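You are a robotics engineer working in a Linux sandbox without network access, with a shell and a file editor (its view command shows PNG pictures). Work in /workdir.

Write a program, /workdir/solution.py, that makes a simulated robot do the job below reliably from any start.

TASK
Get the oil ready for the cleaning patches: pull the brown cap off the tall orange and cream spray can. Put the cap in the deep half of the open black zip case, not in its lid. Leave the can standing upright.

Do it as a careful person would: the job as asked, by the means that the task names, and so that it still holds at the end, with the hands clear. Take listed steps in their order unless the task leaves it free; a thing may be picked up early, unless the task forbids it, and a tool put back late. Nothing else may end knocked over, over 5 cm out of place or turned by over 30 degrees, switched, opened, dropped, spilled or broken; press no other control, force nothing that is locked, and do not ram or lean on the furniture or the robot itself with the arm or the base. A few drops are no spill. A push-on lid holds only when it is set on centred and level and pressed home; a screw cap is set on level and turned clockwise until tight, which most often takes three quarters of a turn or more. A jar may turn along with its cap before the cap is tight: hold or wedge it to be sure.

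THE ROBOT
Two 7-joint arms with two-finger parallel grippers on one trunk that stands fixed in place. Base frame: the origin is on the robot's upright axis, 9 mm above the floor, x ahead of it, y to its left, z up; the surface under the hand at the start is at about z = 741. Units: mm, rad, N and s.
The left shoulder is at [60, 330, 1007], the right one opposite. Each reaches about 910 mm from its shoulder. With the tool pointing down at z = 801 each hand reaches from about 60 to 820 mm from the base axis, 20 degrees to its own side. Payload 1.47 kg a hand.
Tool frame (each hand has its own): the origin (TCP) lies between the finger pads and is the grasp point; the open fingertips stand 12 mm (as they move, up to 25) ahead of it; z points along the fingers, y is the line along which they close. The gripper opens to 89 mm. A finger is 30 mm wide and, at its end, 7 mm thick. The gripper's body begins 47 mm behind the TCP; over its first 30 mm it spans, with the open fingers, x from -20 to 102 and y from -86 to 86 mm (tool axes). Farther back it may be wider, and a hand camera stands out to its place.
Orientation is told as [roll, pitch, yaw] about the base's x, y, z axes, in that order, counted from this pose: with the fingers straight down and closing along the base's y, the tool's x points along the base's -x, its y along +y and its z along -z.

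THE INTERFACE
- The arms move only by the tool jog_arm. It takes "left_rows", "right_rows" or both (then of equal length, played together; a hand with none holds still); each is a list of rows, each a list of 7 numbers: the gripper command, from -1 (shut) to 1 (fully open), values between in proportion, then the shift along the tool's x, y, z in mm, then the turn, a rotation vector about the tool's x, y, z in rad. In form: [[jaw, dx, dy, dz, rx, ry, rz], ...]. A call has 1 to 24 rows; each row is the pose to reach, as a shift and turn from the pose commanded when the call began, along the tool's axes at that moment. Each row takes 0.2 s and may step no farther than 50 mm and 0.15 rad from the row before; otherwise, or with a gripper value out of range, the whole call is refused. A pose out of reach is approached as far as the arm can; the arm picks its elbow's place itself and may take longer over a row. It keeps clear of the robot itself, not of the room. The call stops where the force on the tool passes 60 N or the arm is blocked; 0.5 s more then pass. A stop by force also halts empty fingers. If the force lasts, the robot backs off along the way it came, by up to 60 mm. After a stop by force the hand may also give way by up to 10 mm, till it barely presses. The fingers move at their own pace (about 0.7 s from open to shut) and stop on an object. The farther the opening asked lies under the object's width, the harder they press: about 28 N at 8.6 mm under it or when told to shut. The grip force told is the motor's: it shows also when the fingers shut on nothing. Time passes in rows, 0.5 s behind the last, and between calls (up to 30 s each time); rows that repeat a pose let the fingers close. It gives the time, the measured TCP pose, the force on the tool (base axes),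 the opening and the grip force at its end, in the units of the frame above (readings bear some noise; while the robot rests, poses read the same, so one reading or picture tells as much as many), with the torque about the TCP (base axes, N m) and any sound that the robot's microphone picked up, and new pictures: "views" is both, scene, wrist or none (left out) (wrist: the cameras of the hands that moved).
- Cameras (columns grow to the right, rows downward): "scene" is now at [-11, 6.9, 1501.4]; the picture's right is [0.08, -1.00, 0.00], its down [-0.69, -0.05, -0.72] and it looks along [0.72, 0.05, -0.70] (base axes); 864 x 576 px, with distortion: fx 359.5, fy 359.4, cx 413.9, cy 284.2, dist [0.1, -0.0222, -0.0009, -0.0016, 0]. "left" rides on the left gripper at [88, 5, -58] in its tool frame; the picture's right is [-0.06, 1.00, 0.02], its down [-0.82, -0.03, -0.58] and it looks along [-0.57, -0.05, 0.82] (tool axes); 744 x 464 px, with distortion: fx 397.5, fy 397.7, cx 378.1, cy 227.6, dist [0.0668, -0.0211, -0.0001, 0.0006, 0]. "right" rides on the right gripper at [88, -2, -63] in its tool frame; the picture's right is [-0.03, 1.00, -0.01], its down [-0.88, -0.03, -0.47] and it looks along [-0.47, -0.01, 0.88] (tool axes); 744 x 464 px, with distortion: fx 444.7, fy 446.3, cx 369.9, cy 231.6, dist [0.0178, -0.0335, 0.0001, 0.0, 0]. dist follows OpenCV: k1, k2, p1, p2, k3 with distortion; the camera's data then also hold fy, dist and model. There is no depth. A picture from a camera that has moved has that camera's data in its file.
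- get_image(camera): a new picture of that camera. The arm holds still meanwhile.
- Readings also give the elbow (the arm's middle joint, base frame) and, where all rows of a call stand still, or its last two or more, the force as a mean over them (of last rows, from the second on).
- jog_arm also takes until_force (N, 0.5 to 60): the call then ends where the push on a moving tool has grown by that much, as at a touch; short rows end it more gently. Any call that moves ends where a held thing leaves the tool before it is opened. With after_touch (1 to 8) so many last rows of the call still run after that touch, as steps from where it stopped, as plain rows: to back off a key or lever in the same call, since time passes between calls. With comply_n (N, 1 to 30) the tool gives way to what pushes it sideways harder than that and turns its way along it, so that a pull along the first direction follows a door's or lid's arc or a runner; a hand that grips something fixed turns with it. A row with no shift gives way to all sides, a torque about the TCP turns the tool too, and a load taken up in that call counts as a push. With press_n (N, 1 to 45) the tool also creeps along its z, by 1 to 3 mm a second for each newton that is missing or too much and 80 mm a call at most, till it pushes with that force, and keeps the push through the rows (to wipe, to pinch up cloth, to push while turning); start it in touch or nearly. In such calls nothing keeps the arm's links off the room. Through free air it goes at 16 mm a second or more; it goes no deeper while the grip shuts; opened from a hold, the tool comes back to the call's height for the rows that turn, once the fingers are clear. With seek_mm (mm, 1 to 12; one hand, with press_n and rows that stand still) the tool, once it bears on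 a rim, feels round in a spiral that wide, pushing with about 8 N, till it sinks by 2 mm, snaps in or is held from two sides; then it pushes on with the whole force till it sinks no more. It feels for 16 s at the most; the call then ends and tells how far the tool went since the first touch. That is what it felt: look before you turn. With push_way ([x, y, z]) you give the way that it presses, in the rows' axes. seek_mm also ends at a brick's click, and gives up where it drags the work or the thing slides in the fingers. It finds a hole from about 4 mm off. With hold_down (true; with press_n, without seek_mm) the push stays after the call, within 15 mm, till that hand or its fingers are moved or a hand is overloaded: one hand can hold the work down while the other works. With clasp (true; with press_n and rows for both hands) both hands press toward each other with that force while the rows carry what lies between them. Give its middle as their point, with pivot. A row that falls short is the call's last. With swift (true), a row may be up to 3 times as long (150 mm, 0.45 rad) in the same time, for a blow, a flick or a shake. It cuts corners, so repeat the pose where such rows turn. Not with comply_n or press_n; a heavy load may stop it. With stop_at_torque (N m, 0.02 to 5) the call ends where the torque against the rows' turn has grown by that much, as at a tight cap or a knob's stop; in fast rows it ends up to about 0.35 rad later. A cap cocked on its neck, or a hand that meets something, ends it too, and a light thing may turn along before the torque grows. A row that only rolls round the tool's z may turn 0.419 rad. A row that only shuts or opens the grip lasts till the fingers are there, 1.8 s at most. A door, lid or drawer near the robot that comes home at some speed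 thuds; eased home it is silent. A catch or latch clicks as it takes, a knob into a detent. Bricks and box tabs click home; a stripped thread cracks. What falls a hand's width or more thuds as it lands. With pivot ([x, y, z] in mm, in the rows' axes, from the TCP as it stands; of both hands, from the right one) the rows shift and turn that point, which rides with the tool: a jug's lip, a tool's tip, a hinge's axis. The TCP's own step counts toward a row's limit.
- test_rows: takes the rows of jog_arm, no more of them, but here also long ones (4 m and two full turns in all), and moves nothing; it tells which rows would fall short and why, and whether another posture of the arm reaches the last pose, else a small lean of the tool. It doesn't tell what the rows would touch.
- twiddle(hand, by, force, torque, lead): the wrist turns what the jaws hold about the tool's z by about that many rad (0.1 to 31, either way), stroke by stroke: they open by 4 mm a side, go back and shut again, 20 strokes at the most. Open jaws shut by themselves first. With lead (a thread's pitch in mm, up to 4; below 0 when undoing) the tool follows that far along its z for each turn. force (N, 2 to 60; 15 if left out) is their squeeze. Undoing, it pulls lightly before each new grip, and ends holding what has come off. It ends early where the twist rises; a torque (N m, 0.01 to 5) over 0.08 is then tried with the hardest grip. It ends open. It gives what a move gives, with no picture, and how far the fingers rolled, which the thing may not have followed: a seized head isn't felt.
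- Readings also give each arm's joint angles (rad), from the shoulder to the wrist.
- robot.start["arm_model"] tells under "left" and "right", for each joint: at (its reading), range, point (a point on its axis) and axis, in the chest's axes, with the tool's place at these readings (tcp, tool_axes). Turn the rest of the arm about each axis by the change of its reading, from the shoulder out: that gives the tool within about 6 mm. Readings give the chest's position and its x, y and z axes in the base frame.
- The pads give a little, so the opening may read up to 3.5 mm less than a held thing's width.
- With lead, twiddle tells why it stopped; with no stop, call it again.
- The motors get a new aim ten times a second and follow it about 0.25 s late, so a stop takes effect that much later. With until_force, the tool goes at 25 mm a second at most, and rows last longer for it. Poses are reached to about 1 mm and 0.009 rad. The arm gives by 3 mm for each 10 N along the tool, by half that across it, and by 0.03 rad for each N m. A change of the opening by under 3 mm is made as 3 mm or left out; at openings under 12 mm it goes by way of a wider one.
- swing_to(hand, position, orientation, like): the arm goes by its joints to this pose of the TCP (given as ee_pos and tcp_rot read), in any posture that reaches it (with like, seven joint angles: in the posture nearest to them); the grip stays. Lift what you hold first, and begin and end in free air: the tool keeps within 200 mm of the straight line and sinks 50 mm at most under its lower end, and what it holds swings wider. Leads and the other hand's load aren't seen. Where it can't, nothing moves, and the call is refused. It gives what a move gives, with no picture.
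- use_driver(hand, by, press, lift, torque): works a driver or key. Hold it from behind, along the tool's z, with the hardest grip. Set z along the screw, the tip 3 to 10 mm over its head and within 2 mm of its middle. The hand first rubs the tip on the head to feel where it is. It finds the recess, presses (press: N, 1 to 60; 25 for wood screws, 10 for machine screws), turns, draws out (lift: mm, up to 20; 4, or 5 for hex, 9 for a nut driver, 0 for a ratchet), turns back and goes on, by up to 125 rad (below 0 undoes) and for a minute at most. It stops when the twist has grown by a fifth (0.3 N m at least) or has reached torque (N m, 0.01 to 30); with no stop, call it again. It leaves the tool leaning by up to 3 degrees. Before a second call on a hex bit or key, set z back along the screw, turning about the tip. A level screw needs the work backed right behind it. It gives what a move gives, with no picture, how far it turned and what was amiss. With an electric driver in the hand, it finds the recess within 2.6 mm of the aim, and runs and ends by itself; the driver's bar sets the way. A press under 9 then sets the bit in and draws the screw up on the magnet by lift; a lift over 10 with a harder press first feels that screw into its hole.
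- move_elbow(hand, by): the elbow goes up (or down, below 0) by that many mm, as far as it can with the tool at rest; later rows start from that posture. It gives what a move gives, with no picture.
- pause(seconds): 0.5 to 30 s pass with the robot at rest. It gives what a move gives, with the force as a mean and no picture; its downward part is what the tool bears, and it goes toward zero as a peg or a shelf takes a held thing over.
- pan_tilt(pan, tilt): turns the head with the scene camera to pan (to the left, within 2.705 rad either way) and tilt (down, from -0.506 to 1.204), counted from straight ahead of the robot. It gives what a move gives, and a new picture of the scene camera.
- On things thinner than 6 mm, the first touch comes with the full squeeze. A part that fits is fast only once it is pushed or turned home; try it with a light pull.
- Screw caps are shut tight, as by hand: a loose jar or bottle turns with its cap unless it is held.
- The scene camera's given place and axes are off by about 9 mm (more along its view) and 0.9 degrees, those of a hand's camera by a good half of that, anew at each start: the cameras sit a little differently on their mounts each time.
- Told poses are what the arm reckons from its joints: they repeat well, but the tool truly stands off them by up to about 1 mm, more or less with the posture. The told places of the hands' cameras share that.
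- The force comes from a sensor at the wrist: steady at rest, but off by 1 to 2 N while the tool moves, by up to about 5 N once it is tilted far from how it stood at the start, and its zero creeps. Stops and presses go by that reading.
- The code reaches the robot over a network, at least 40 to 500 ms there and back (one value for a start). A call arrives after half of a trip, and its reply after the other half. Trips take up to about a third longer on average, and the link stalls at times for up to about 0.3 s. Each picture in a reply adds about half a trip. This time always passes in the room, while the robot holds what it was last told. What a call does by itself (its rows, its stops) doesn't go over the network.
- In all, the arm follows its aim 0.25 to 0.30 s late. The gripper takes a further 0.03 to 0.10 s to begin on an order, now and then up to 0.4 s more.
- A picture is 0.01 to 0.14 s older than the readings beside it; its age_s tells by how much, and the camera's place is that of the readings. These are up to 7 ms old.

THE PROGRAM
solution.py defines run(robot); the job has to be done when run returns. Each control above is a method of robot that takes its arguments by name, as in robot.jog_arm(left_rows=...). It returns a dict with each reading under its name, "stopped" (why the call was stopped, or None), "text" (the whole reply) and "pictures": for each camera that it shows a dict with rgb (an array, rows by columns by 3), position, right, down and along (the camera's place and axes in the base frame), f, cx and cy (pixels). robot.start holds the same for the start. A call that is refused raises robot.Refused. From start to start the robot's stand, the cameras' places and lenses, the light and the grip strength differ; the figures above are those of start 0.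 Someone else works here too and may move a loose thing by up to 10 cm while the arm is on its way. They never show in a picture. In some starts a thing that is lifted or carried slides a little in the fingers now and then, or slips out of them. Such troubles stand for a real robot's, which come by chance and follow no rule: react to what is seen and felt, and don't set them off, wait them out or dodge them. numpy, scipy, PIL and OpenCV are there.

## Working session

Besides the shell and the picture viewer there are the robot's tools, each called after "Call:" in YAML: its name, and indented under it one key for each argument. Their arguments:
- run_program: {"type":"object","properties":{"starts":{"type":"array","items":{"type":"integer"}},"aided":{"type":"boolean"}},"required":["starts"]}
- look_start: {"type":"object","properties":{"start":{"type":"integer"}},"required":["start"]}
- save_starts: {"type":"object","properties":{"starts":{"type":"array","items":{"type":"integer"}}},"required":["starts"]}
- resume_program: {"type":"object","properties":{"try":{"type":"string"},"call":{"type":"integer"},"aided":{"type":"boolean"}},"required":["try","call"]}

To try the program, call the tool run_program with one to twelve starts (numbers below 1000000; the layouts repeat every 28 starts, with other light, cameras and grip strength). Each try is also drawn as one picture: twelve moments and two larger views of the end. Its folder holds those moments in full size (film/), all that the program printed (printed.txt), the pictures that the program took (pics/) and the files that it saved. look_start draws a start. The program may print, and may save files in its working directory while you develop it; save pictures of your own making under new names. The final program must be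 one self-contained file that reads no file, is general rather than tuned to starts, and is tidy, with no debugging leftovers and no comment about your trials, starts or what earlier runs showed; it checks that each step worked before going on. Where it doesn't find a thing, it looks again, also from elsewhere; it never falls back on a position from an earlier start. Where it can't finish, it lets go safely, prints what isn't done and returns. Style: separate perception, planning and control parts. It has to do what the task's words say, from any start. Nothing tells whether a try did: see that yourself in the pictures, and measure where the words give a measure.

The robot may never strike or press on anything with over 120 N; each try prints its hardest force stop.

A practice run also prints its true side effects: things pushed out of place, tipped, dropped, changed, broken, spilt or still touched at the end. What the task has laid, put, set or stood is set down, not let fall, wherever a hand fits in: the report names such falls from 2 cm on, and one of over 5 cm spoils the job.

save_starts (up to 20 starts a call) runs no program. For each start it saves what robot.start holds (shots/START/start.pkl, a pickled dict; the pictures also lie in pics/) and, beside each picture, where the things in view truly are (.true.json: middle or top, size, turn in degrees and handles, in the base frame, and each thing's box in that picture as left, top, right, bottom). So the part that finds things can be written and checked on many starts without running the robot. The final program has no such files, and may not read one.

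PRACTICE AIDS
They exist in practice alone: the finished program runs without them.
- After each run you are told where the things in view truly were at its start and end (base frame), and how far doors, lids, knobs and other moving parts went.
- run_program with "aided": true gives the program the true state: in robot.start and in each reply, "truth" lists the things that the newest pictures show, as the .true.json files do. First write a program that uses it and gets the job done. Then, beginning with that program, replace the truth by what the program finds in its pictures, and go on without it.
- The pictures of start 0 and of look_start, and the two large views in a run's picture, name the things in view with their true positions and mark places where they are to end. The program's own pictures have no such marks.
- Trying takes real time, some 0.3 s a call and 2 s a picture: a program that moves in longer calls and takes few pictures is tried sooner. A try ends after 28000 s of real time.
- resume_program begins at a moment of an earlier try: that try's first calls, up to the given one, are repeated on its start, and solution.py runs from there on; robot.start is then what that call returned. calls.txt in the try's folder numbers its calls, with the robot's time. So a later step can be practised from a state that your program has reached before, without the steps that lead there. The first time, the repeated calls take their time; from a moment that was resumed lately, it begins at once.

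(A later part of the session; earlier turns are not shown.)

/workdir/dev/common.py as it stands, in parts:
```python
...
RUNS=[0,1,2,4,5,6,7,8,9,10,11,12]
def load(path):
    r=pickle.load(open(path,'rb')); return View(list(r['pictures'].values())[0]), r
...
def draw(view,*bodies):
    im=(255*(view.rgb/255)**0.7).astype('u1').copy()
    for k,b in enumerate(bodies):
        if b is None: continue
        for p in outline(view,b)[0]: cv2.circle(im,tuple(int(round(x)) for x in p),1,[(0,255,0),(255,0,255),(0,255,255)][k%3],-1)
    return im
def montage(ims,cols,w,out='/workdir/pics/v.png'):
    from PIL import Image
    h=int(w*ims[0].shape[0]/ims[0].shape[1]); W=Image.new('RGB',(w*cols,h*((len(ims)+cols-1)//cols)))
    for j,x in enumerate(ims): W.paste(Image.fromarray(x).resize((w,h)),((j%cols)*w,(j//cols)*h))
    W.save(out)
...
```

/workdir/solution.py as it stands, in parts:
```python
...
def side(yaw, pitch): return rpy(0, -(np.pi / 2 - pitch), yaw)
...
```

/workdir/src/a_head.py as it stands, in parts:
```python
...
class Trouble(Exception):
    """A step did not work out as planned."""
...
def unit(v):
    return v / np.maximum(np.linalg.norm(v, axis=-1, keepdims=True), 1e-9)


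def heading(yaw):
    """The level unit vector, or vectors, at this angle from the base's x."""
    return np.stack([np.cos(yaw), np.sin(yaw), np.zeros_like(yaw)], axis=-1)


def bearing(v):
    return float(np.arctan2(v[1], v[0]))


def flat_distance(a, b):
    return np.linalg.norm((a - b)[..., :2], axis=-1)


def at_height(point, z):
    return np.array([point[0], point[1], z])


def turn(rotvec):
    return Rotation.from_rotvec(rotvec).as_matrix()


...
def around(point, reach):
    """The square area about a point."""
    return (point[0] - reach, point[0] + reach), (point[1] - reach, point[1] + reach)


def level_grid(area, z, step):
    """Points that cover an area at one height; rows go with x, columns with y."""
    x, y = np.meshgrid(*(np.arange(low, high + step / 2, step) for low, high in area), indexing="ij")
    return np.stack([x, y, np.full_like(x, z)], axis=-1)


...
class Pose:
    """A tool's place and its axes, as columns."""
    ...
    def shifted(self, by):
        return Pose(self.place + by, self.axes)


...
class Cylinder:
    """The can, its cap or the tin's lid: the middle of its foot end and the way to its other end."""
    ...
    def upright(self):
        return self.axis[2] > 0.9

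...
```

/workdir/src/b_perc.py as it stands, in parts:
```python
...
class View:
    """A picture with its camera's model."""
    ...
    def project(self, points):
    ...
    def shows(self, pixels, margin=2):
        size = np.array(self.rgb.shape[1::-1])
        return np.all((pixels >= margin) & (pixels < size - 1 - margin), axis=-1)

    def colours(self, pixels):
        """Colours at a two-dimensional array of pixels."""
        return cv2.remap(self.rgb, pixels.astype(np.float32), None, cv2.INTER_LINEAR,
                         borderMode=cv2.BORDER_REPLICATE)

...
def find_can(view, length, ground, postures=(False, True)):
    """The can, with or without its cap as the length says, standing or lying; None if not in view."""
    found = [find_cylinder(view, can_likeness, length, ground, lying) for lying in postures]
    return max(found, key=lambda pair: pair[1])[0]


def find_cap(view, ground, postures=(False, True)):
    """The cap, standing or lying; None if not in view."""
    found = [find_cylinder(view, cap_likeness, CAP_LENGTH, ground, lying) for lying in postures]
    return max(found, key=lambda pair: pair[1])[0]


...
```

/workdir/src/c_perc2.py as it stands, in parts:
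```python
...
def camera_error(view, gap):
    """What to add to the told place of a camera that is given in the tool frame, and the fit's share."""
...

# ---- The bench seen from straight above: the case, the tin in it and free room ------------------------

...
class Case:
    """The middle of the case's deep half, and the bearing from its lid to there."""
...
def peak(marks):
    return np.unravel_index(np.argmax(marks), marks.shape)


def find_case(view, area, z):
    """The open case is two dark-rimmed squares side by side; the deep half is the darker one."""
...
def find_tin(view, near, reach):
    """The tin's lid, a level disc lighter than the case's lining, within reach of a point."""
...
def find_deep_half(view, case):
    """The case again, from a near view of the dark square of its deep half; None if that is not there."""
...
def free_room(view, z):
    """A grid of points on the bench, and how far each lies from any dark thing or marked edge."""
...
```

```bash
cd /workdir && python - <<'EOF'
import re
s=open('src/c_perc2.py').read()
s=s.replace('''# ---- The bench seen from straight above''','''class HandCamera:
    """Turns a hand's pictures into views, with the camera's place put right."""

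    def __init__(self, picture, pose):
        self.mounted = View(picture)
        self.mounted.eye = pose.axes.T @ (self.mounted.eye - pose.place)
        self.mounted.axes = self.mounted.axes @ pose.axes
        self.error, self.share = np.zeros(3), 0.6

    def calibrate(self, picture, gap):
        """Add a picture of the open fingers. They stay dark while what lies behind them changes."""
        if self.share < 0.9:
            self.mounted.rgb = np.maximum(self.mounted.rgb, View(picture).rgb)
            error, share = camera_error(self.mounted, gap)
            if share > self.share:
                self.error, self.share = error, share

    def view(self, picture, pose):
        view = View(picture)
        view.eye = view.eye + pose.axes @ self.error
        return view


# ---- The bench seen from straight above''')
open('src/c_perc2.py','w').write(s)
EOF
cat > src/d_plan.py <<'EOF'
# ======================================================================================================
# Planning
# ======================================================================================================

SIDE_PITCH = np.radians(33)     # the fingers point this far below level when they hold the can
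GRIP_HEIGHT = 95.0              # on the can: the pads stay off the cap, the hand clears low things
CAP_GRIP_RISE = 9.0             # of the grasp point over the cap's middle
CARRY_HEIGHT = 70.0
PULL_LENGTH = 60.0              # takes the cap clear of the spray button
WRIST_BEHIND = 216.0            # level distance from the can to the wrist
WRIST_ROOM = 250.0              # the wrist keeps this far from its shoulder
FAR, NEAR, CLOSE = (230.0, 90.0), (120.0, 55.0), (55.0, 20.0)   # how far behind and over the grip


def hand_axes(yaw, pitch):
    """Fingers pointing this far below level on a bearing, with the hand's camera under or behind them."""
    return turn(yaw * UP) @ turn([0.0, pitch - np.pi / 2, 0.0]) @ TOOL_DOWN


def down_axes(camera_yaw, lean=0.0):
    """Fingers pointing down, leaning toward the hand's camera, which stands out on this bearing."""
    return hand_axes(camera_yaw + np.pi, np.pi / 2 + lean)


PARKED = {"left": Pose(np.array([390.0, 480.0, 1090.0]), down_axes(-1.2)),
          "right": Pose(np.array([350.0, -400.0, 1080.0]), hand_axes(0.0, 1.1))}


def approach_yaw(foot):
    """Straight out from the right shoulder; for a near can, turned left till the wrist has room."""
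    out = (foot - SHOULDER["right"])[:2]
    wrist_way = np.linspace(WRIST_BEHIND, WRIST_BEHIND + FAR[0], 9)[:, None]
    for yaw in bearing(out) + np.radians(np.arange(0, 60)):
        if np.linalg.norm(out - wrist_way * heading(yaw)[:2], axis=1).min() >= WRIST_ROOM:
            break
    return yaw


def side_grip(foot, back=0.0, rise=0.0):
    """The right hand round a can that stands on this point, or drawn back and raised from there."""
    yaw = approach_yaw(foot)
    return Pose(foot + (GRIP_HEIGHT + rise) * UP - back * heading(yaw), hand_axes(yaw, SIDE_PITCH))


def carry_path(start, end):
    """Grip poses from over one place to over another, by the lane that leads to the farther one."""
    near, far = sorted([start, end], key=lambda foot: flat_distance(foot, SHOULDER["right"]))
    corner = far - heading(approach_yaw(far)) * flat_distance(near, far) / 2
    return [side_grip(foot, rise=CARRY_HEIGHT) for foot in (start, corner, end)]


def top_grip(cap, camera_yaw=0.0):
    """The left hand round the cap from above; a cap that is not upright is taken across its axis."""
    if not cap.upright:
        camera_yaw = bearing(cap.axis * np.copysign(1.0, cap.axis[0]))
    return Pose(cap.middle + CAP_GRIP_RISE * UP, down_axes(camera_yaw))


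def overlook(camera, point, distance):
    """The left hand's pose in which its camera looks down on a point."""
    axes = down_axes(0.0, lean=0.3)
    return Pose(point - axes @ (camera.mounted.eye + distance * camera.mounted.axes[2]), axes)


def work_spot(grid, clearance):
    """A free place for the can where the left hand reaches its cap and the right hand its side."""
    reached = (flat_distance(grid, SHOULDER["left"]) < 660) & (flat_distance(grid, SHOULDER["right"]) > 430)
    marks = np.minimum(clearance, 60.0) - 0.15 * flat_distance(grid, np.array([480.0, -150.0, 0.0]))
    best = peak(np.where(reached, marks, -np.inf))
    if clearance[best] < RADIUS + 12:
        raise Trouble("no free place for the can between the arms")
    return grid[best]


def cap_seat(case, tin):
    """Where the cap is to stand: on the tin's lid, a little toward the middle of the deep half."""
    inward = at_height(case.middle - tin, 0.0)
    return tin + unit(inward) * min(0.3 * np.linalg.norm(inward), 9.0)


def steps_through(start, goals, step):
    """Poses from one pose through the goals, no farther apart than the step and a row's turn."""
    poses = []
    for goal in goals:
        shift, spin = goal.place - start.place, Rotation.from_matrix(goal.axes @ start.axes.T).as_rotvec()
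        count = int(np.ceil(max(np.linalg.norm(shift) / step, np.linalg.norm(spin) / 0.12, 1)))
        poses += [Pose(start.place + part * shift, turn(part * spin) @ start.axes)
                  for part in np.arange(1, count + 1) / count]
        start = goal
    return poses


EOF
cat > src/e_ctrl.py <<'EOF'
# ======================================================================================================
# Control
# ======================================================================================================

OPEN, AJAR, SHUT = 1.0, 0.45, -1.0
BRISK, STEADY, SLOW, CREEP = 40.0, 25.0, 12.0, 2.5      # mm a row
ROWS_A_CALL = 24


class Link:
    """The robot and its latest readings."""

    def __init__(self, robot):
        self.robot = robot
        self.readings = dict(robot.start)

    def call(self, control, **arguments):
        try:
            reply = getattr(self.robot, control)(**arguments)
        except self.robot.Refused as refusal:
            raise Trouble(f"{control} was refused: {refusal}") from refusal
        self.readings.update(reply)
        return reply

    def look_round(self, pan, tilt):
        return View(self.call("pan_tilt", pan=pan, tilt=tilt)["pictures"]["scene"])


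class Hand:
    """One arm with its gripper and camera."""

    def __init__(self, link, side):
        self.link, self.side, self.jaw = link, side, OPEN
        self.camera = HandCamera(link.readings["pictures"][side], self.pose)

    def reading(self, name):
        return np.array(self.link.readings[f"{self.side}_{name}"], float)

    @property
    def pose(self):
        axes = Rotation.from_euler("xyz", self.reading("tcp_rot")).as_matrix() @ TOOL_DOWN
        return Pose(self.reading("ee_pos"), axes)

    @property
    def holds(self):
        """Whether the fingers are shut on something as wide as the can and its cap."""
        return self.jaw == SHUT and abs(self.reading("finger_gap") - 2 * RADIUS) < 9

    def look(self):
        picture = self.link.call("get_image", camera=self.side)["pictures"][self.side]
        if self.jaw == OPEN:
            self.camera.calibrate(picture, self.reading("finger_gap"))
        return self.camera.view(picture, self.pose)

    def play(self, poses, **options):
        """Go through the poses in one call. Gives the reason if the call was stopped."""
        here = self.pose
        rows = [[self.jaw, *(here.axes.T @ (pose.place - here.place)).tolist(),
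                 *Rotation.from_matrix(here.axes.T @ pose.axes).as_rotvec().tolist()] for pose in poses]
        return self.link.call("jog_arm", **{f"{self.side}_rows": rows}, **options)["stopped"]

    def travel(self, goals, step, **options):
        """Go through the goals, keeping hold of any load. Gives the reason if it was stopped."""
        poses = steps_through(self.pose, goals, step)
        for first in range(0, len(poses), ROWS_A_CALL):
            stretch = poses[first:first + ROWS_A_CALL]
            stopped = self.play(stretch, **options)
            if self.jaw == SHUT and not self.holds:
                raise Trouble(f"the {self.side} hand lost what it held")
            if stopped:
                return stopped
            if np.linalg.norm(self.pose.place - stretch[-1].place) > 12:
                raise Trouble(f"the {self.side} hand fell short of its goal")
        return None

    def move(self, *goals, step=BRISK, **options):
        stopped = self.travel(goals, step, **options)
        if stopped:
            raise Trouble(stopped)

    def touch_down(self, depth):
        """Sink by at most this depth till the load rests. A touch counts once it repeats."""
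        goal = self.pose.shifted(-depth * UP)
        while True:
            height = self.pose.place[2]
            if not self.travel([goal], CREEP, until_force=3.0):
                raise Trouble(f"nothing bears the {self.side} hand's load")
            if height - self.pose.place[2] < 2.5:
                return

    def set_jaw(self, jaw):
        self.jaw = jaw
        self.play([self.pose] * 2)

    def grip(self):
        self.set_jaw(SHUT)
        if not self.holds:
            raise Trouble(f"the {self.side} hand's grip failed")

    def park(self):
        """Draw back along the fingers, rise, and clear the head camera's view."""
        here, parked = self.pose, PARKED[self.side]
        if np.linalg.norm(here.place - parked.place) > 15:
            drawn_back = here.shifted(-np.clip(1020.0 - here.place[2], 0.0, 130.0) * here.axes[:, 2])
            raised = drawn_back.shifted(max(990.0 - drawn_back.place[2], 0.0) * UP)
            self.move(drawn_back, raised, parked, step=STEADY if self.holds else BRISK)


EOF
cat > src/f_job.py <<'EOF'
# ======================================================================================================
# The job
# ======================================================================================================

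HEAD_POSES = ((0.0, 0.85), (-0.35, 0.7), (0.35, 0.95))
ATTEMPTS = 8


class Job:
    """The steps of the job and how far they have got. After a trouble it goes on from there."""

    def __init__(self, robot):
        self.link = Link(robot)
        self.left, self.right = Hand(self.link, "left"), Hand(self.link, "right")
        self.bench_z = BENCH_Z
        self.first_view = None      # of the bench before anything was touched
        self.home = None            # where the can stood then
        self.stand = None           # where it stands between the right fingers; None while it is lifted
        self.case = self.tin = None
        self.cap_off = self.cap_stowed = self.can_left = False

    @property
    def undone(self):
        steps = {"pull the cap off the can": self.cap_off, "put the cap in the case": self.cap_stowed,
                 "stand the can back upright": self.can_left}
        return [step for step, done in steps.items() if not done]

    @property
    def can_length(self):
        return BODY_LENGTH if self.cap_off else BODY_LENGTH + CAP_LENGTH

    def carry_on(self):
        self.clear_hands()
        if self.first_view is None:
            self.first_view = self.link.look_round(*HEAD_POSES[0])
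        if not self.cap_stowed:
            self.locate_case()
        if not self.cap_off:
            spot = work_spot(*free_room(self.first_view, self.bench_z))
            self.take_can()
            self.stand_can(spot)
            self.pull_cap()
        if self.left.holds:
            self.stow_cap()
        if not self.can_left:
            self.take_can()
            self.stand_can(self.home)
            self.leave_can()
        if not self.cap_stowed:
            self.pick_up_cap()
            self.stow_cap()
        self.clear_hands()

    def clear_hands(self):
        """Let go of a can that stands, open empty hands and take them out of the way."""
        if self.left.jaw == SHUT and not self.left.holds:
            self.left.set_jaw(AJAR)
        self.left.park()
        if self.left.jaw == AJAR:
            self.left.set_jaw(OPEN)
        if self.right.jaw != OPEN and (self.stand is not None or not self.right.holds):
            self.release_can()
        if not self.right.holds:
            self.right.park()

    def search_bench(self, what, find):
        """Look for a thing with the head camera, turning the head if need be."""
        for head_pose in HEAD_POSES:
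            found = find(self.link.look_round(*head_pose))
            if found is not None:
                return found
        raise Trouble(f"the {what} is not in sight")

    def ground_near(self, point, reach, rises=(-8.0, 0.0, 8.0)):
        return np.array([level_grid(around(point, reach), self.bench_z + rise, 4.0) for rise in rises])

    # ---- The can --------------------------------------------------------------------------------------

    def sight_can(self, near):
        can = find_can(self.right.look(), self.can_length, self.ground_near(near, 150.0), [False])
        if can is None:
            raise Trouble("the right hand's camera does not show the can standing")
        return can

    def take_can(self):
        """Close in on the can, looking again at each stage, and grip it."""
        if self.right.holds:
            return
        ground = level_grid(BENCH_AREA, self.bench_z, 5.0)
        can = self.search_bench("can", lambda view: find_can(view, self.can_length, ground, [False]))
        self.right.move(side_grip(can.foot, *FAR))
        sighted = self.sight_can(can.foot)
        self.right.move(side_grip(sighted.foot, *NEAR))
        can = self.sight_can(sighted.foot)
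        if flat_distance(can.foot, sighted.foot) > 25:
            raise Trouble("the can has moved")
        for stage in (CLOSE, ()):
            self.right.move(side_grip(can.foot, *stage), step=SLOW, until_force=8.0)
            closer, share = fit(self.right.look(), can, 8.0, part=(10.0, GRIP_HEIGHT - 18))
            if share < 0.5 or flat_distance(closer.foot, can.foot) > 14:
                raise Trouble("the can is not in front of the fingers")
            can = replace(can, foot=at_height(closer.foot, can.foot[2]))
        self.right.move(side_grip(can.foot), step=SLOW)
        self.stand = can.foot
        self.right.grip()
        if self.home is None:
            self.home, self.bench_z = can.foot, can.foot[2]

    def stand_can(self, spot):
        """Carry the can to a spot and lower it till it stands, keeping hold."""
        spot = at_height(spot, self.bench_z)
        lifted, *way = carry_path(at_height(self.right.pose.place, self.bench_z), spot)
        self.stand = None
        self.right.move(lifted, step=SLOW)
        self.right.move(*way, side_grip(spot, rise=35.0), step=STEADY)
        self.right.touch_down(58.0)
        self.stand = spot
        if self.right.pose.place[2] - spot[2] > GRIP_HEIGHT + 10 and not self.cap_off:
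            self.right.set_jaw(AJAR)
            self.right.move(side_grip(spot), step=SLOW)
            self.right.grip()

    def release_can(self):
        self.right.set_jaw(AJAR)
        self.right.set_jaw(OPEN)

    def leave_can(self):
        self.release_can()
        self.right.move(side_grip(self.stand, *CLOSE), side_grip(self.stand, *NEAR), step=SLOW)
        self.sight_can(self.stand)
        self.can_left = True

    # ---- The cap --------------------------------------------------------------------------------------

    def pull_cap(self):
        """Grip the cap from above and pull it off the can, which the right hand holds down."""
        yaw = approach_yaw(self.stand)
        expected = Cylinder(self.stand + BODY_LENGTH * UP, UP, CAP_LENGTH)
        self.left.move(top_grip(expected, yaw).shifted(80.0 * UP))
        cap, share = fit(self.left.look(), expected, 12.0)
        if share < 0.6 or np.linalg.norm(cap.foot - expected.foot) > 20:
            raise Trouble("the cap is not seen on the can")
        grip = top_grip(cap, yaw)
        self.left.move(grip, step=SLOW, until_force=8.0)
        free = self.left.reading("force")
        self.left.grip()
        stopped = self.left.play(steps_through(self.left.pose, [grip.shifted(24.0 * UP)], CREEP))
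        if stopped or abs(self.left.reading("force") - free)[2] > 4:
            self.left.set_jaw(OPEN)
            raise Trouble("the cap did not come off")
        self.cap_off = True
        self.left.move(grip.shifted(PULL_LENGTH * UP), step=SLOW)

    def locate_case(self):
        """Find the deep half and the tin in it, first with the head camera, then from close by."""
        rough = self.search_bench("case", lambda view: find_case(view, BENCH_AREA, self.bench_z + TIN_HEIGHT))
        for distance in (300.0, 360.0):
            self.left.move(overlook(self.left.camera, rough.middle, distance))
            view = self.left.look()
            self.case = find_deep_half(view, rough)
            self.tin = find_tin(view, self.case.middle, 45.0) if self.case else None
            if self.tin is not None:
                return
        raise Trouble("the inside of the case is not seen")

    def stow_cap(self):
        """Set the cap down in the deep half, let go and see that it stays there."""
        over = Pose(self.tin + [-15.0, 0.0, 130.0], down_axes(0.0))
        self.left.move(over, step=STEADY)
        tin = find_tin(self.left.look(), self.tin, 20.0)
        if tin is None:
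            raise Trouble("the case has moved")
        seat = cap_seat(self.case, tin)
        seated = top_grip(Cylinder(seat, UP, CAP_LENGTH))
        self.left.move(seated.shifted(30.0 * UP), step=STEADY)
        self.left.touch_down(55.0)
        self.left.set_jaw(AJAR)
        self.left.move(seated.shifted(100.0 * UP), step=STEADY)
        cap = find_cap(self.left.look(), level_grid(around(seat, 80.0), seat[2], 4.0))
        if cap is None or flat_distance(cap.middle, self.case.middle) > CASE_HALF / 2 - 15:
            raise Trouble("the cap is not seen in the case")
        self.cap_stowed = True

    def pick_up_cap(self):
        raise Trouble("the cap is lost")


def run(robot):
    job = Job(robot)
    for _ in range(ATTEMPTS):
        try:
            job.carry_on()
            print("Done: the cap is in the deep half of the case and the can stands upright.")
            return
        except Trouble as trouble:
            print(f"Trouble: {trouble}")
    print("Not done:", "; ".join(job.undone))
EOF
cat > dev/wrap.py <<'EOF'


# ---- dev wrapper: logs every call ----
import pickle, traceback, time as _time
_run = run
LOG = open('log.txt', 'w', buffering=1)
np.set_printoptions(precision=1, suppress=True, linewidth=250)
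def _short(x):
    if isinstance(x, Cylinder): return f'Cyl({x.foot},{np.round(100*x.axis).astype(int)})'
    if isinstance(x, Case): return f'Case({x.middle},{np.degrees(x.yaw):.0f})'
    if isinstance(x, tuple): return '(' + ', '.join(map(_short, x)) + ')'
    if isinstance(x, float): return f'{x:.2f}'
    return str(x)
_depth = [0]
def _traced(name, f):
    def g(*a, **k):
        _depth[0] += 1; t = _time.process_time()
        try: r = f(*a, **k)
        finally: _depth[0] -= 1
        if not _depth[0]: print(f'     > {name} {_short(r)} {_time.process_time()-t:.1f}s', file=LOG)
        return r
    return g
for _n in 'find_can find_cap fit find_case find_tin find_deep_half camera_error work_spot slide_between'.split():
    if _n in globals(): globals()[_n] = _traced(_n, globals()[_n])
def _step(name, f):
    def g(*a, **k):
        print('==', name, file=LOG)
        try: return f(*a, **k)
        except Trouble as t: print('!! TROUBLE', t, file=LOG); raise
    return g
for _n in 'take_can stand_can leave_can pull_cap locate_case stow_cap pick_up_cap clear_hands erect_can let_go'.split():
    if hasattr(Job, _n): setattr(Job, _n, _step(_n, getattr(Job, _n)))
class _Spy:
    def __init__(s, r): s.r = r; s.start = r.start; s.Refused = r.Refused; s.n = 0
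    def __getattr__(s, name):
        def f(**k):
            if 'HOOK' in globals(): k = HOOK(s, name, k) or k
            r = getattr(s.r, name)(**k); s.n += 1
            line = f'{s.n} {name} '
            for h in ('left', 'right'):
                if h + '_rows' in k and name == 'jog_arm' or k.get('hand') == h:
                    line += f"{h[0].upper()} t{r['time_s']} {r[h+'_ee_pos']} {np.round(r[h+'_tcp_rot'],2).tolist()} F{r[h+'_force']} gap {r[h+'_finger_gap']} {r[h+'_finger_force']} q{np.array(r[h+'_joint angles'])} el{np.round(r[h+'_elbow']).astype(int)}"
            if r.get('stopped'): line += ' STOP ' + r['stopped'][:110]
            if r.get('heard'): line += ' HEARD ' + str(r['heard'])
            if name == 'test_rows': line += r['text'][:300]
            print(line, k.get('camera', ''), file=LOG)
            if r.get('pictures'): pickle.dump(r, open(f'p{s.n:03d}.pkl', 'wb'))
            if r.get('truth'): print('        truth', [(t['name'][-7:], t['centre'], t.get('tilt')) for t in r['truth'] if t['name'] in ('gun oil can', 'gun oil can cap', 'patch tin lid') and 'centre' in t], file=LOG)
            return r
        return f
def run(robot):
    pickle.dump(robot.start, open('p000.pkl', 'wb'))
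    try: _run(_Spy(robot))
    except Exception: traceback.print_exc(file=LOG); raise
EOF
cat > dev/mk.sh <<'EOF'
#!/bin/bash
# mk.sh [extra dev files]: builds solution.py from src plus the given dev files
cd /workdir && cat src/*.py "$@" > solution.py && python -m py_compile solution.py && rm -rf __pycache__ && wc -l solution.py
EOF
chmod +x dev/mk.sh; dev/mk.sh dev/wrap.py
python - <<'EOF'
exec(open('/workdir/dev/common.py').read())
ims=[]
for i in RUNS:
    v,r=load(f'runs/005_start{i}/s0.pkl'); g,c=free_room(v,BENCH_Z); w=work_spot(g,c); k=np.argmin(flat_distance(g,w))
    print(i,w,c.ravel()[k].round(),np.degrees(approach_yaw(w)).round())
    im=draw(v,Cylinder(w,UP,1.0)); px=v.project(g[c==0]); px=px[v.shows(px)].astype(int); im[px[:,1],px[:,0],0]=255
    ims.append(im[150:500,200:700])
montage(ims,3,500)
EOF
```

```text
970 solution.py
0 [ 428. -104.  748.] 59.0 68.0Traceback (most recent call last):
  File "<stdin>", line 4, in <module>
  File "<string>", line 590, in work_spot
Trouble: no free place for the can between the arms
```

View /workdir/pics/v.png

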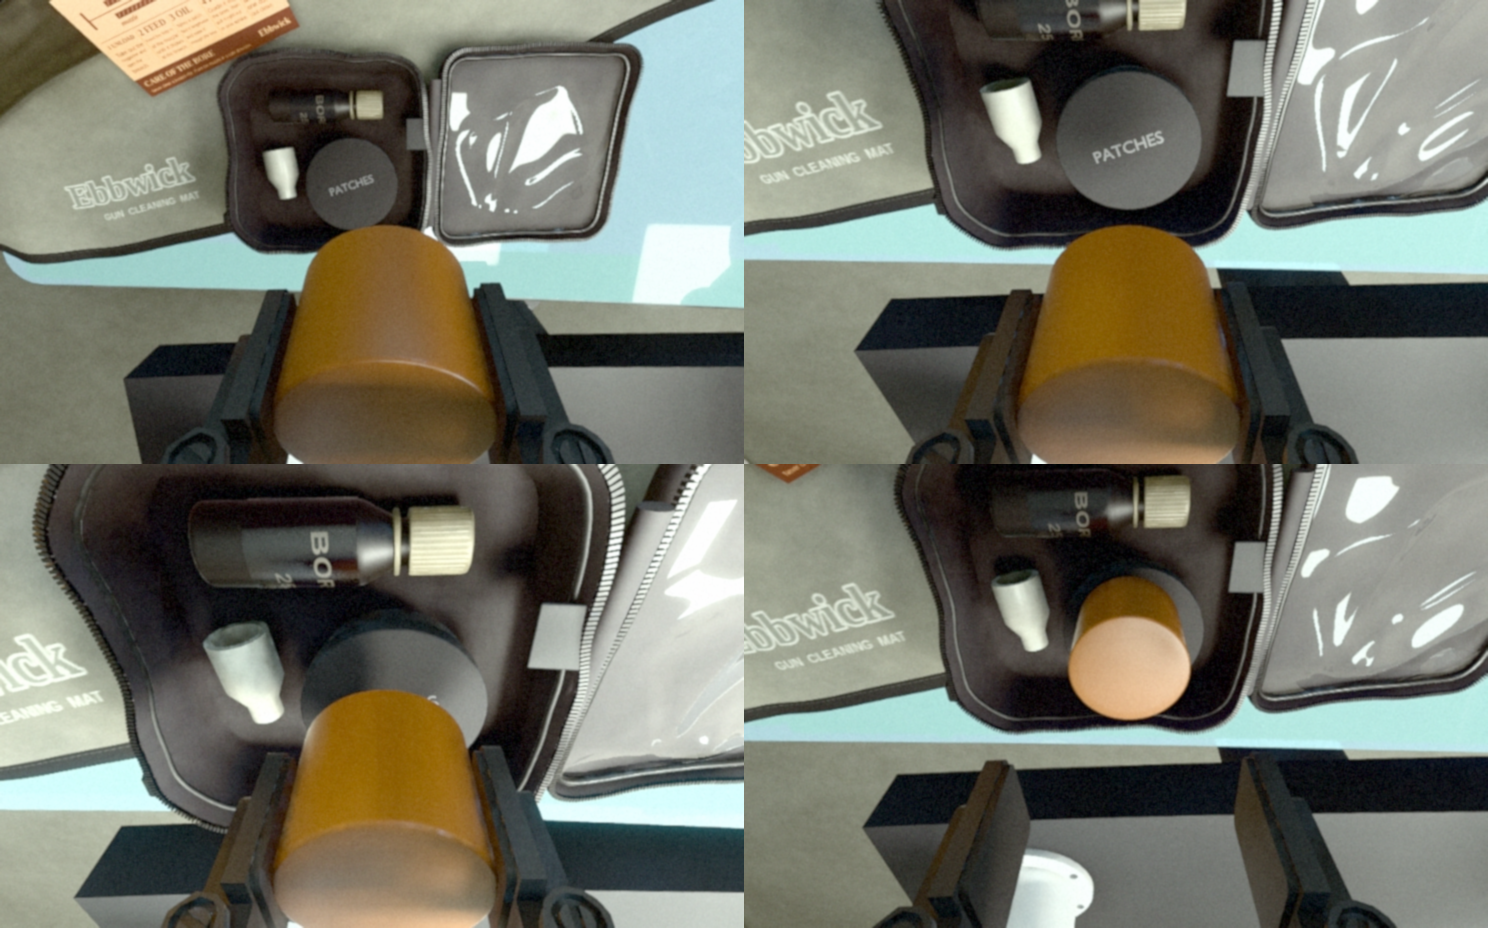

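```bash
cd /workdir && cat > dev/t8.py <<'EOF'
exec(open('/workdir/dev/common.py').read())
ims=[]
for i in RUNS:
    v,r=load(f'runs/005_start{i}/s0.pkl'); g,c=free_room(v,BENCH_Z)
    im=(255*(v.colours(v.project(g))/255)**0.7).astype('u1'); im[c==0,0]=200
    try:
        w=work_spot(g,c); k=np.argmin(flat_distance(g,w)); print(i,w,c.ravel()[k].round(),np.degrees(approach_yaw(w)).round())
        im[abs(flat_distance(g,w)-26)<3]=(255,255,0)
    except Trouble: print(i,'none')
    im[abs(flat_distance(g,SHOULDER['left'])-660)<2]=(0,255,0); im[abs(flat_distance(g,SHOULDER['right'])-430)<2]=(0,0,255)
    ims.append(np.ascontiguousarray(im[:190,30:250][::-1,::-1]))
montage(ims,4,370)
EOF
python dev/t8.py
```

```text
0 [ 428. -104.  748.] 59.0 68.0
1 none
2 [ 456. -156.  748.] 61.0 60.0
4 [ 468. -152.  748.] 61.0 59.0
5 [536. -56. 748.] 61.0 57.0
6 [ 472. -152.  748.] 60.0 57.0
7 [ 460. -172.  748.] 54.0 58.0
8 [520. -56. 748.] 60.0 59.0
9 [ 432. -112.  748.] 59.0 66.0
10 [ 432. -112.  748.] 58.0 66.0
11 [ 464. -156.  748.] 61.0 58.0
12 [ 424. -100.  748.] 57.0 68.0
```

View /workdir/pics/v.png

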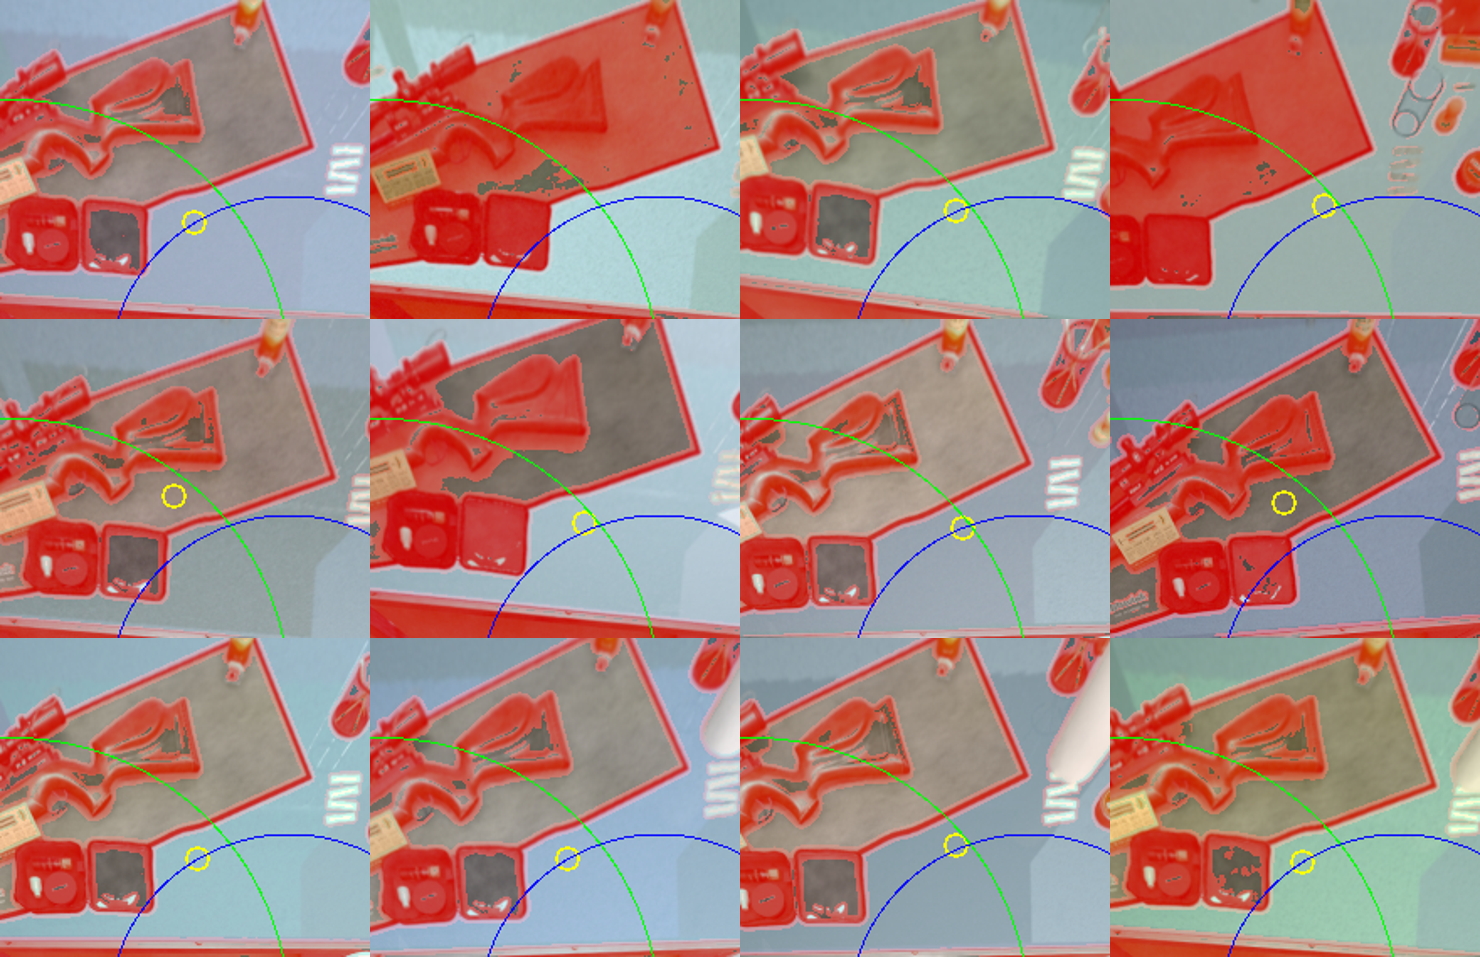

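```bash
cd /workdir && cat > dev/e4.py <<'EOF'

def _run(robot):
    job = Job(robot); job.clear_hands()
    R = job.right; L = job.left
    R.move(side_grip(np.array([900,-240,748.]), *FAR))
    for xy in [(470,-170),(430,-190),(400,-190),(380,-150),(380,-100),(360,-220),(500,-300),(600,-250)]:
        f = np.array([*xy, 768.])
        print('----', xy, np.degrees(approach_yaw(f)), file=LOG)
        for st in [(0,70),(),NEAR,FAR]:
            try: R.move(side_grip(f, *st))
            except Trouble as t: print('TROUBLE', t, file=LOG)
    R.park()
    for xy in [(470,-170),(450,-220),(470,-230),(490,-240),(510,-250)]:
        f = np.array([*xy, 748.+131.5]); print('----', xy, flat_distance(f, SHOULDER['left']), file=LOG)
        for dz in (80,):
            try: L.move(top_grip(Cylinder(f, UP, CAP_LENGTH), approach_yaw(f)).shifted(dz*UP))
            except Trouble as t: print('TROUBLE', t, file=LOG)
EOF
dev/mk.sh dev/wrap.py dev/e4.py
```

```text
987 solution.py
```

Call:
run_program:
  starts: [0]
  aided: true

```text
start 0: the program ran to its end; ended at 79 s after 41 calls; force stops 0; side effects: none; picture: runs/006_start0/film.png
truly, at the start (base frame, mm): gun oil can middle [901.0, -243.0, 819.0], turned -102.0 degrees; cleaning kit case top [379.0, 230.0, 749.0], turned -92.0 degrees; kit case lid middle [376.0, 72.0, 765.0], turned to 189.6 degrees (shut 0.0, open 200.0); patch tin lid middle [357.0, 213.0, 772.0], turned -94.0 degrees; lid middle [418.0, 196.0, 762.0], turned 176.0 degrees; patch tin middle [357.0, 213.0, 761.0], turned -94.0 degrees; cleaning kit case middle [379.0, 225.0, 769.0], turned -92.0 degrees; small oil bottle middle [420.0, 232.0, 762.0], turned 176.0 degrees; muzzle guide middle [367.0, 272.0, 761.0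], turned -84.0 degrees; kit case zip middle [336.0, 314.0, 784.0], slid to -0.0 (shut 0.0, open 92.0); rifle trigger middle [560.0, 205.0, 779.0], turned to -0.0 degrees (shut 0.0, open 10.0); air rifle middle [541.0, 284.0, 783.0], turned -63.0 degrees; safety catch middle [629.0, 192.0, 809.0], slid to -4.0 (shut -4.0, open 4.0); instruction card middle [485.0, 324.0, 775.0], its own corners [[433.0, 379.0, 746.0], [481.0, 249.0, 745.0], [536.0, 270.0, 805.0], [489.0, 399.0, 805.0]], 79% lying open; gun cleaning mat middle [588.0, 179.0, 742.0], its own corners [[302.0, 686.0, 728.0], [600.0, -405.0, 743.0], [966.0, -285.0, 743.0], [574.0, 652.0, 725.0]], 100% lying open; scope zoom ring middle [668.0, 244.0, 828.0], turned to 0.0 degrees (shut 0.0, open 90.0)
truly, at the end (base frame, mm): gun oil can middle [901.0, -243.0, 819.0], turned -102.0 degrees; cleaning kit case top [379.0, 230.0, 749.0], turned -92.0 degrees; cleaning patch middle [500.0, -469.0, 742.0], its own corners [[489.0, -434.0, 743.0], [494.0, -505.0, 741.0], [512.0, -504.0, 741.0], [507.0, -433.0, 742.0]], 100% lying open; cleaning patch middle [532.0, -475.0, 742.0], its own corners [[528.0, -438.0, 742.0], [518.0, -509.0, 741.0], [535.0, -511.0, 741.0], [546.0, -441.0, 743.0]], 100% lying open; cleaning patch middle [563.0, -481.0, 742.0], its own corners [[550.0, -446.0, 741.0], [559.0, -517.0, 742.0], [577.0, -514.0, 743.0], [567.0, -444.0, 741.0]], 100% lying open; kit case lid middle [376.0, 72.0, 765.0], turned to 189.6 degrees (shut 0.0, open 200.0); cleaning patch middle [595.0, -487.0, 742.0], its own corners [[587.0, -451.0, 741.0], [585.0, -523.0, 743.0], [603.0, -523.0, 742.0], [605.0, -452.0, 741.0]], 100% lying open; stock wax tin lid middle [539.0, -591.0, 764.0], turned -86.0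 degrees; stock wax tin middle [539.0, -591.0, 753.0], turned -86.0 degrees
truly, parts that move: kit case lid turns from 0 (shut) to 200 (open) degrees: 189.6 at the start, 189.6 to 189.6 on the way, 189.6 at the end; kit case zip slides from 0 (shut) to 92 (open) mm: -0 at the start, -0 to -0 on the way, -0 at the end; rifle trigger turns from 0 (shut) to 10 (open) degrees: -0 at the start, -0 to -0 on the way, -0 at the end; safety catch slides from -4 (shut) to 4 (open) mm: -4 at the start, -4 to -4 on the way, -4 at the end; scope zoom ring turns from 0 (shut) to 90 (open) degrees: 0 at the start, 0 to 0 on the way, 0 at the end; scope objective lens turns from 0 (shut) to 96 (open) degrees: 48 at the start, 48 to 48 on the way, 48 at the end; windage dial turns from -90 (shut) to 90 (open) degrees: 0 at the start, 0 to 0 on the way, 0 at the end; eyepiece ring turns from -90 (shut) to 90 (open) degrees: -0 at the start, -0 to -0 on the way, -0 at the end
```

```bash
cd /workdir && d=$(ls -d runs/* | tail -1); grep -v truth $d/log.txt | sed 's/ F\[.*gap[^q]*/ /'
```

```text
== clear_hands
1 jog_arm L t4.7 [390.2, 480.4, 1090.1] [0.0, 0.0, 1.94] q[ 0.2 -0.5 -0.5  2.1 -0.2  1.5 -1.4] el[ -19  374 1291] 
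2 jog_arm R t7.2 [349.7, -399.9, 1080.0] [0.0, -0.47, -0.0] q[ 0.7 -1.3 -0.5  2.6 -0.7  1.4 -2.7] el[-130 -527 1125] 
3 jog_arm R t10.3 [671.0, -263.3, 932.2] [-0.0, -0.99, 0.12] q[ 2.  -0.7 -1.8  2.1 -2.3  0.4 -1.5] el[ 188 -499 1215] 
---- (470, -170) 56.31791227546155
4 jog_arm R t12.9 [470.0, -169.5, 932.9] [-0.01, -1.0, 0.99] q[ 1.7 -0.8 -1.7  2.4 -2.6 -0.2 -1.7] el[ 134 -532 1213] 
5 jog_arm R t14.3 [470.1, -169.7, 862.0] [-0.01, -1.0, 0.99] q[ 1.8 -1.  -1.8  2.4 -2.7 -0.1 -1.8] el[ 163 -566 1157] 
6 jog_arm R t16.0 [402.5, -270.2, 918.3] [0.01, -1.0, 0.97] q[ 1.2 -0.8 -1.7  2.5 -2.7 -0.5 -1.9] el[  43 -548 1209] 
7 jog_arm R t17.7 [343.4, -362.1, 953.7] [0.0, -0.99, 0.98] q[ 0.9 -0.7 -1.6  2.4 -2.7 -0.8 -1.9] el[ -21 -508 1231] 
---- (430, -190) 60.72555886556054
8 jog_arm R t19.6 [429.8, -189.5, 932.4] [0.0, -1.0, 1.06] q[ 1.5 -0.7 -1.7  2.5 -2.5 -0.4 -1.9] el[ 104 -533 1220] 
9 jog_arm R t21.0 [430.0, -189.2, 863.2] [-0.0, -1.0, 1.06] q[ 1.7 -1.  -1.9  2.5 -2.6 -0.2 -2. ] el[ 131 -573 1163] 
10 jog_arm R t22.7 [370.5, -294.4, 918.7] [-0.0, -1.0, 1.06] q[ 1.2 -0.7 -1.7  2.5 -2.7 -0.6 -2. ] el[  26 -536 1219] 
11 jog_arm R t24.2 [318.7, -391.4, 953.4] [0.0, -0.99, 1.06] q[ 0.9 -0.7 -1.7  2.4 -2.8 -1.  -2. ] el[ -18 -510 1230] 
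---- (400, -190) 65.38013505195958
12 jog_arm R t26.4 [399.6, -189.3, 933.0] [0.01, -1.0, 1.14] q[ 1.5 -0.7 -1.6  2.5 -2.5 -0.5 -1.9] el[  92 -530 1225] 
13 jog_arm R t27.8 [399.6, -190.4, 863.1] [-0.0, -0.99, 1.15] q[ 1.6 -0.9 -1.9  2.5 -2.6 -0.3 -2.1] el[ 121 -569 1173] 
14 jog_arm R t29.5 [350.1, -299.0, 918.6] [-0.0, -1.0, 1.14] q[ 1.2 -0.7 -1.7  2.5 -2.7 -0.7 -2.1] el[  27 -532 1223] 
15 jog_arm R t31.0 [304.4, -399.4, 952.2] [-0.01, -1.0, 1.15] q[ 0.9 -0.7 -1.7  2.3 -2.8 -1.1 -2.1] el[ -12 -515 1229] 
---- (380, -150) 72.35775354279127
16 jog_arm R t33.5 [378.3, -149.0, 933.2] [0.01, -1.0, 1.25] q[ 1.6 -0.7 -1.6  2.5 -2.5 -0.5 -2. ] el[ 115 -520 1229] 
17 jog_arm R t34.8 [381.1, -150.6, 863.1] [0.0, -0.99, 1.27] q[ 1.7 -0.9 -1.9  2.5 -2.6 -0.3 -2.1] el[ 151 -558 1175] 
18 jog_arm R t36.5 [342.7, -264.4, 918.5] [0.0, -1.0, 1.26] q[ 1.3 -0.7 -1.8  2.5 -2.7 -0.7 -2.1] el[  54 -528 1229] 
19 jog_arm R t38.3 [310.5, -369.6, 952.8] [0.0, -1.0, 1.26] q[ 1.1 -0.6 -1.8  2.3 -2.8 -1.1 -2.1] el[  17 -515 1237] 
---- (380, -100) 75.70669140060289
20 jog_arm R t40.6 [379.3, -99.2, 932.3] [-0.0, -0.99, 1.33] q[ 1.8 -0.7 -1.7  2.5 -2.4 -0.4 -2. ] el[ 150 -507 1229] 
21 jog_arm R t42.0 [380.3, -100.6, 863.4] [-0.0, -1.0, 1.32] q[ 1.9 -0.9 -1.9  2.5 -2.5 -0.2 -2.2] el[ 188 -547 1166] 
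22 jog_arm R t43.7 [350.3, -215.6, 917.8] [-0.01, -1.0, 1.32] q[ 1.4 -0.7 -1.8  2.5 -2.6 -0.7 -2.2] el[  86 -522 1233] 
23 jog_arm R t45.2 [323.7, -323.4, 953.5] [0.0, -1.0, 1.32] q[ 1.2 -0.6 -1.8  2.4 -2.7 -1.  -2.2] el[  42 -506 1247] 
---- (360, -220) 72.13630342824814
24 jog_arm R t46.8 [359.6, -219.7, 932.1] [0.01, -0.99, 1.25] q[ 1.4 -0.6 -1.7  2.5 -2.5 -0.7 -2.1] el[  75 -509 1244] 
25 jog_arm R t48.1 [360.7, -219.9, 863.3] [-0.01, -1.0, 1.27] q[ 1.6 -0.8 -2.   2.5 -2.6 -0.5 -2.3] el[ 105 -557 1194] 
26 jog_arm R t50.1 [323.2, -334.3, 918.9] [0.0, -0.99, 1.25] q[ 1.2 -0.6 -1.9  2.4 -2.7 -0.9 -2.2] el[  44 -516 1239] 
27 jog_arm R t51.6 [289.3, -439.7, 951.9] [0.0, -1.0, 1.26] q[ 1.1 -0.6 -2.   2.2 -2.8 -1.3 -2.2] el[  25 -520 1234] 
---- (500, -300) 38.90049374238189
28 jog_arm R t54.1 [500.3, -299.6, 933.3] [0.0, -0.99, 0.68] q[ 1.4 -0.7 -1.7  2.4 -2.2 -0.3 -2.1] el[  72 -530 1227] 
29 jog_arm R t55.5 [501.0, -300.2, 863.1] [-0.01, -1.0, 0.69] q[ 1.4 -1.  -1.9  2.4 -2.3 -0.1 -2.3] el[  77 -593 1145] 
30 jog_arm R t57.4 [405.9, -374.8, 917.9] [0.0, -0.99, 0.67] q[ 1.  -0.6 -1.8  2.5 -2.4 -0.5 -2.2] el[  -3 -509 1236] 
31 jog_arm R t58.9 [320.9, -444.9, 952.8] [-0.0, -1.0, 0.68] q[ 0.6 -0.5 -1.7  2.5 -2.5 -0.9 -2.2] el[ -39 -457 1257] 
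---- (600, -250) 35.42696902148067
32 jog_arm R t61.6 [599.0, -248.8, 932.2] [0.0, -0.99, 0.62] q[ 1.8 -0.8 -1.9  2.2 -2.1 -0.1 -2.1] el[ 158 -538 1196] 
33 jog_arm R t62.9 [600.5, -249.4, 863.3] [0.0, -1.0, 0.62] q[ 1.8 -1.1 -1.9  2.2 -2.3  0.1 -2.1] el[ 172 -583 1116] 
34 jog_arm R t64.7 [501.3, -318.5, 918.7] [-0.0, -1.0, 0.62] q[ 1.3 -0.8 -1.8  2.5 -2.3 -0.2 -2.1] el[  57 -553 1205] 
35 jog_arm R t66.2 [412.7, -383.4, 953.1] [-0.0, -0.99, 0.61] q[ 0.8 -0.6 -1.6  2.5 -2.4 -0.6 -2.1] el[ -13 -480 1254] 
36 jog_arm R t69.2 [349.9, -400.8, 1079.9] [-0.0, -0.47, 0.0] q[-0.5 -0.5  0.   2.2 -2.9 -1.  -0.5] el[ -18 -287 1291] 
---- (470, -170) 646.6065264130884
37 jog_arm L t74.1 [469.9, -169.3, 988.7] [0.0, 0.0, -2.16] q[ 0.7  0.7  0.3  1.1 -0.2  1.4  2. ] el[ 219  174 1205] 
---- (450, -220) 674.2403132415029
38 jog_arm L t75.6 [450.7, -220.5, 992.8] [0.0, 0.0, -2.19] q[ 0.8  0.9  0.3  0.7 -0.2  1.6  2. ] el[ 220  128 1155] 
---- (470, -230) 694.0461079784253
39 jog_arm L t76.7 [457.8, -223.7, 992.0] [0.0, 0.0, -2.21] q[ 0.9  1.   0.3  0.4 -0.2  1.7  1.9] el[ 223  105 1113] 
TROUBLE the left hand fell short of its goal
---- (490, -240) 714.0028011149536
40 jog_arm L t77.8 [458.4, -223.5, 991.1] [0.0, 0.0, -2.22] q[ 0.9  1.   0.2  0.5 -0.2  1.7  1.9] el[ 223  109 1121] 
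TROUBLE the left hand fell short of its goal
---- (510, -250) 734.0980860893181
41 jog_arm L t79.0 [459.3, -223.1, 990.0] [0.0, 0.0, -2.22] q[ 0.9  1.   0.2  0.5 -0.2  1.7  1.9] el[ 223  109 1121] 
TROUBLE the left hand fell short of its goal
```

```bash
cd /workdir && python - <<'EOF'
s=open('src/d_plan.py').read()
s=s.replace('SHOULDER["left"]) < 660) & (flat_distance(grid, SHOULDER["right"]) > 430)','SHOULDER["left"]) < 655) & (flat_distance(grid, SHOULDER["right"]) > 320)')
s=s.replace('np.minimum(clearance, 60.0) - 0.15 * flat_distance(grid, np.array([480.0, -150.0, 0.0]))','np.minimum(clearance, 70.0) - 0.2 * flat_distance(grid, HANDY_SPOT)')
s=s.replace('FAR, NEAR, CLOSE','HANDY_SPOT = np.array([440.0, -150.0, 0.0])                     # where both hands work at ease\nFAR, NEAR, CLOSE',1)
open('src/d_plan.py','w').write(s)
EOF
python dev/t8.py; dev/mk.sh dev/wrap.py
```

```text
0 [ 428. -152.  748.] 70.0 64.0
1 [ 416. -156.  748.] 70.0 66.0
2 [ 440. -152.  748.] 75.0 62.0
4 [ 440. -152.  748.] 87.0 62.0
5 [ 396. -152.  748.] 72.0 70.0
6 [ 440. -152.  748.] 92.0 62.0
7 [ 432. -152.  748.] 70.0 64.0
8 [ 400. -168.  748.] 70.0 67.0
9 [ 432. -152.  748.] 70.0 64.0
10 [ 432. -152.  748.] 70.0 64.0
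11 [ 440. -152.  748.] 80.0 62.0
12 [ 420. -152.  748.] 72.0 65.0
971 solution.py
```

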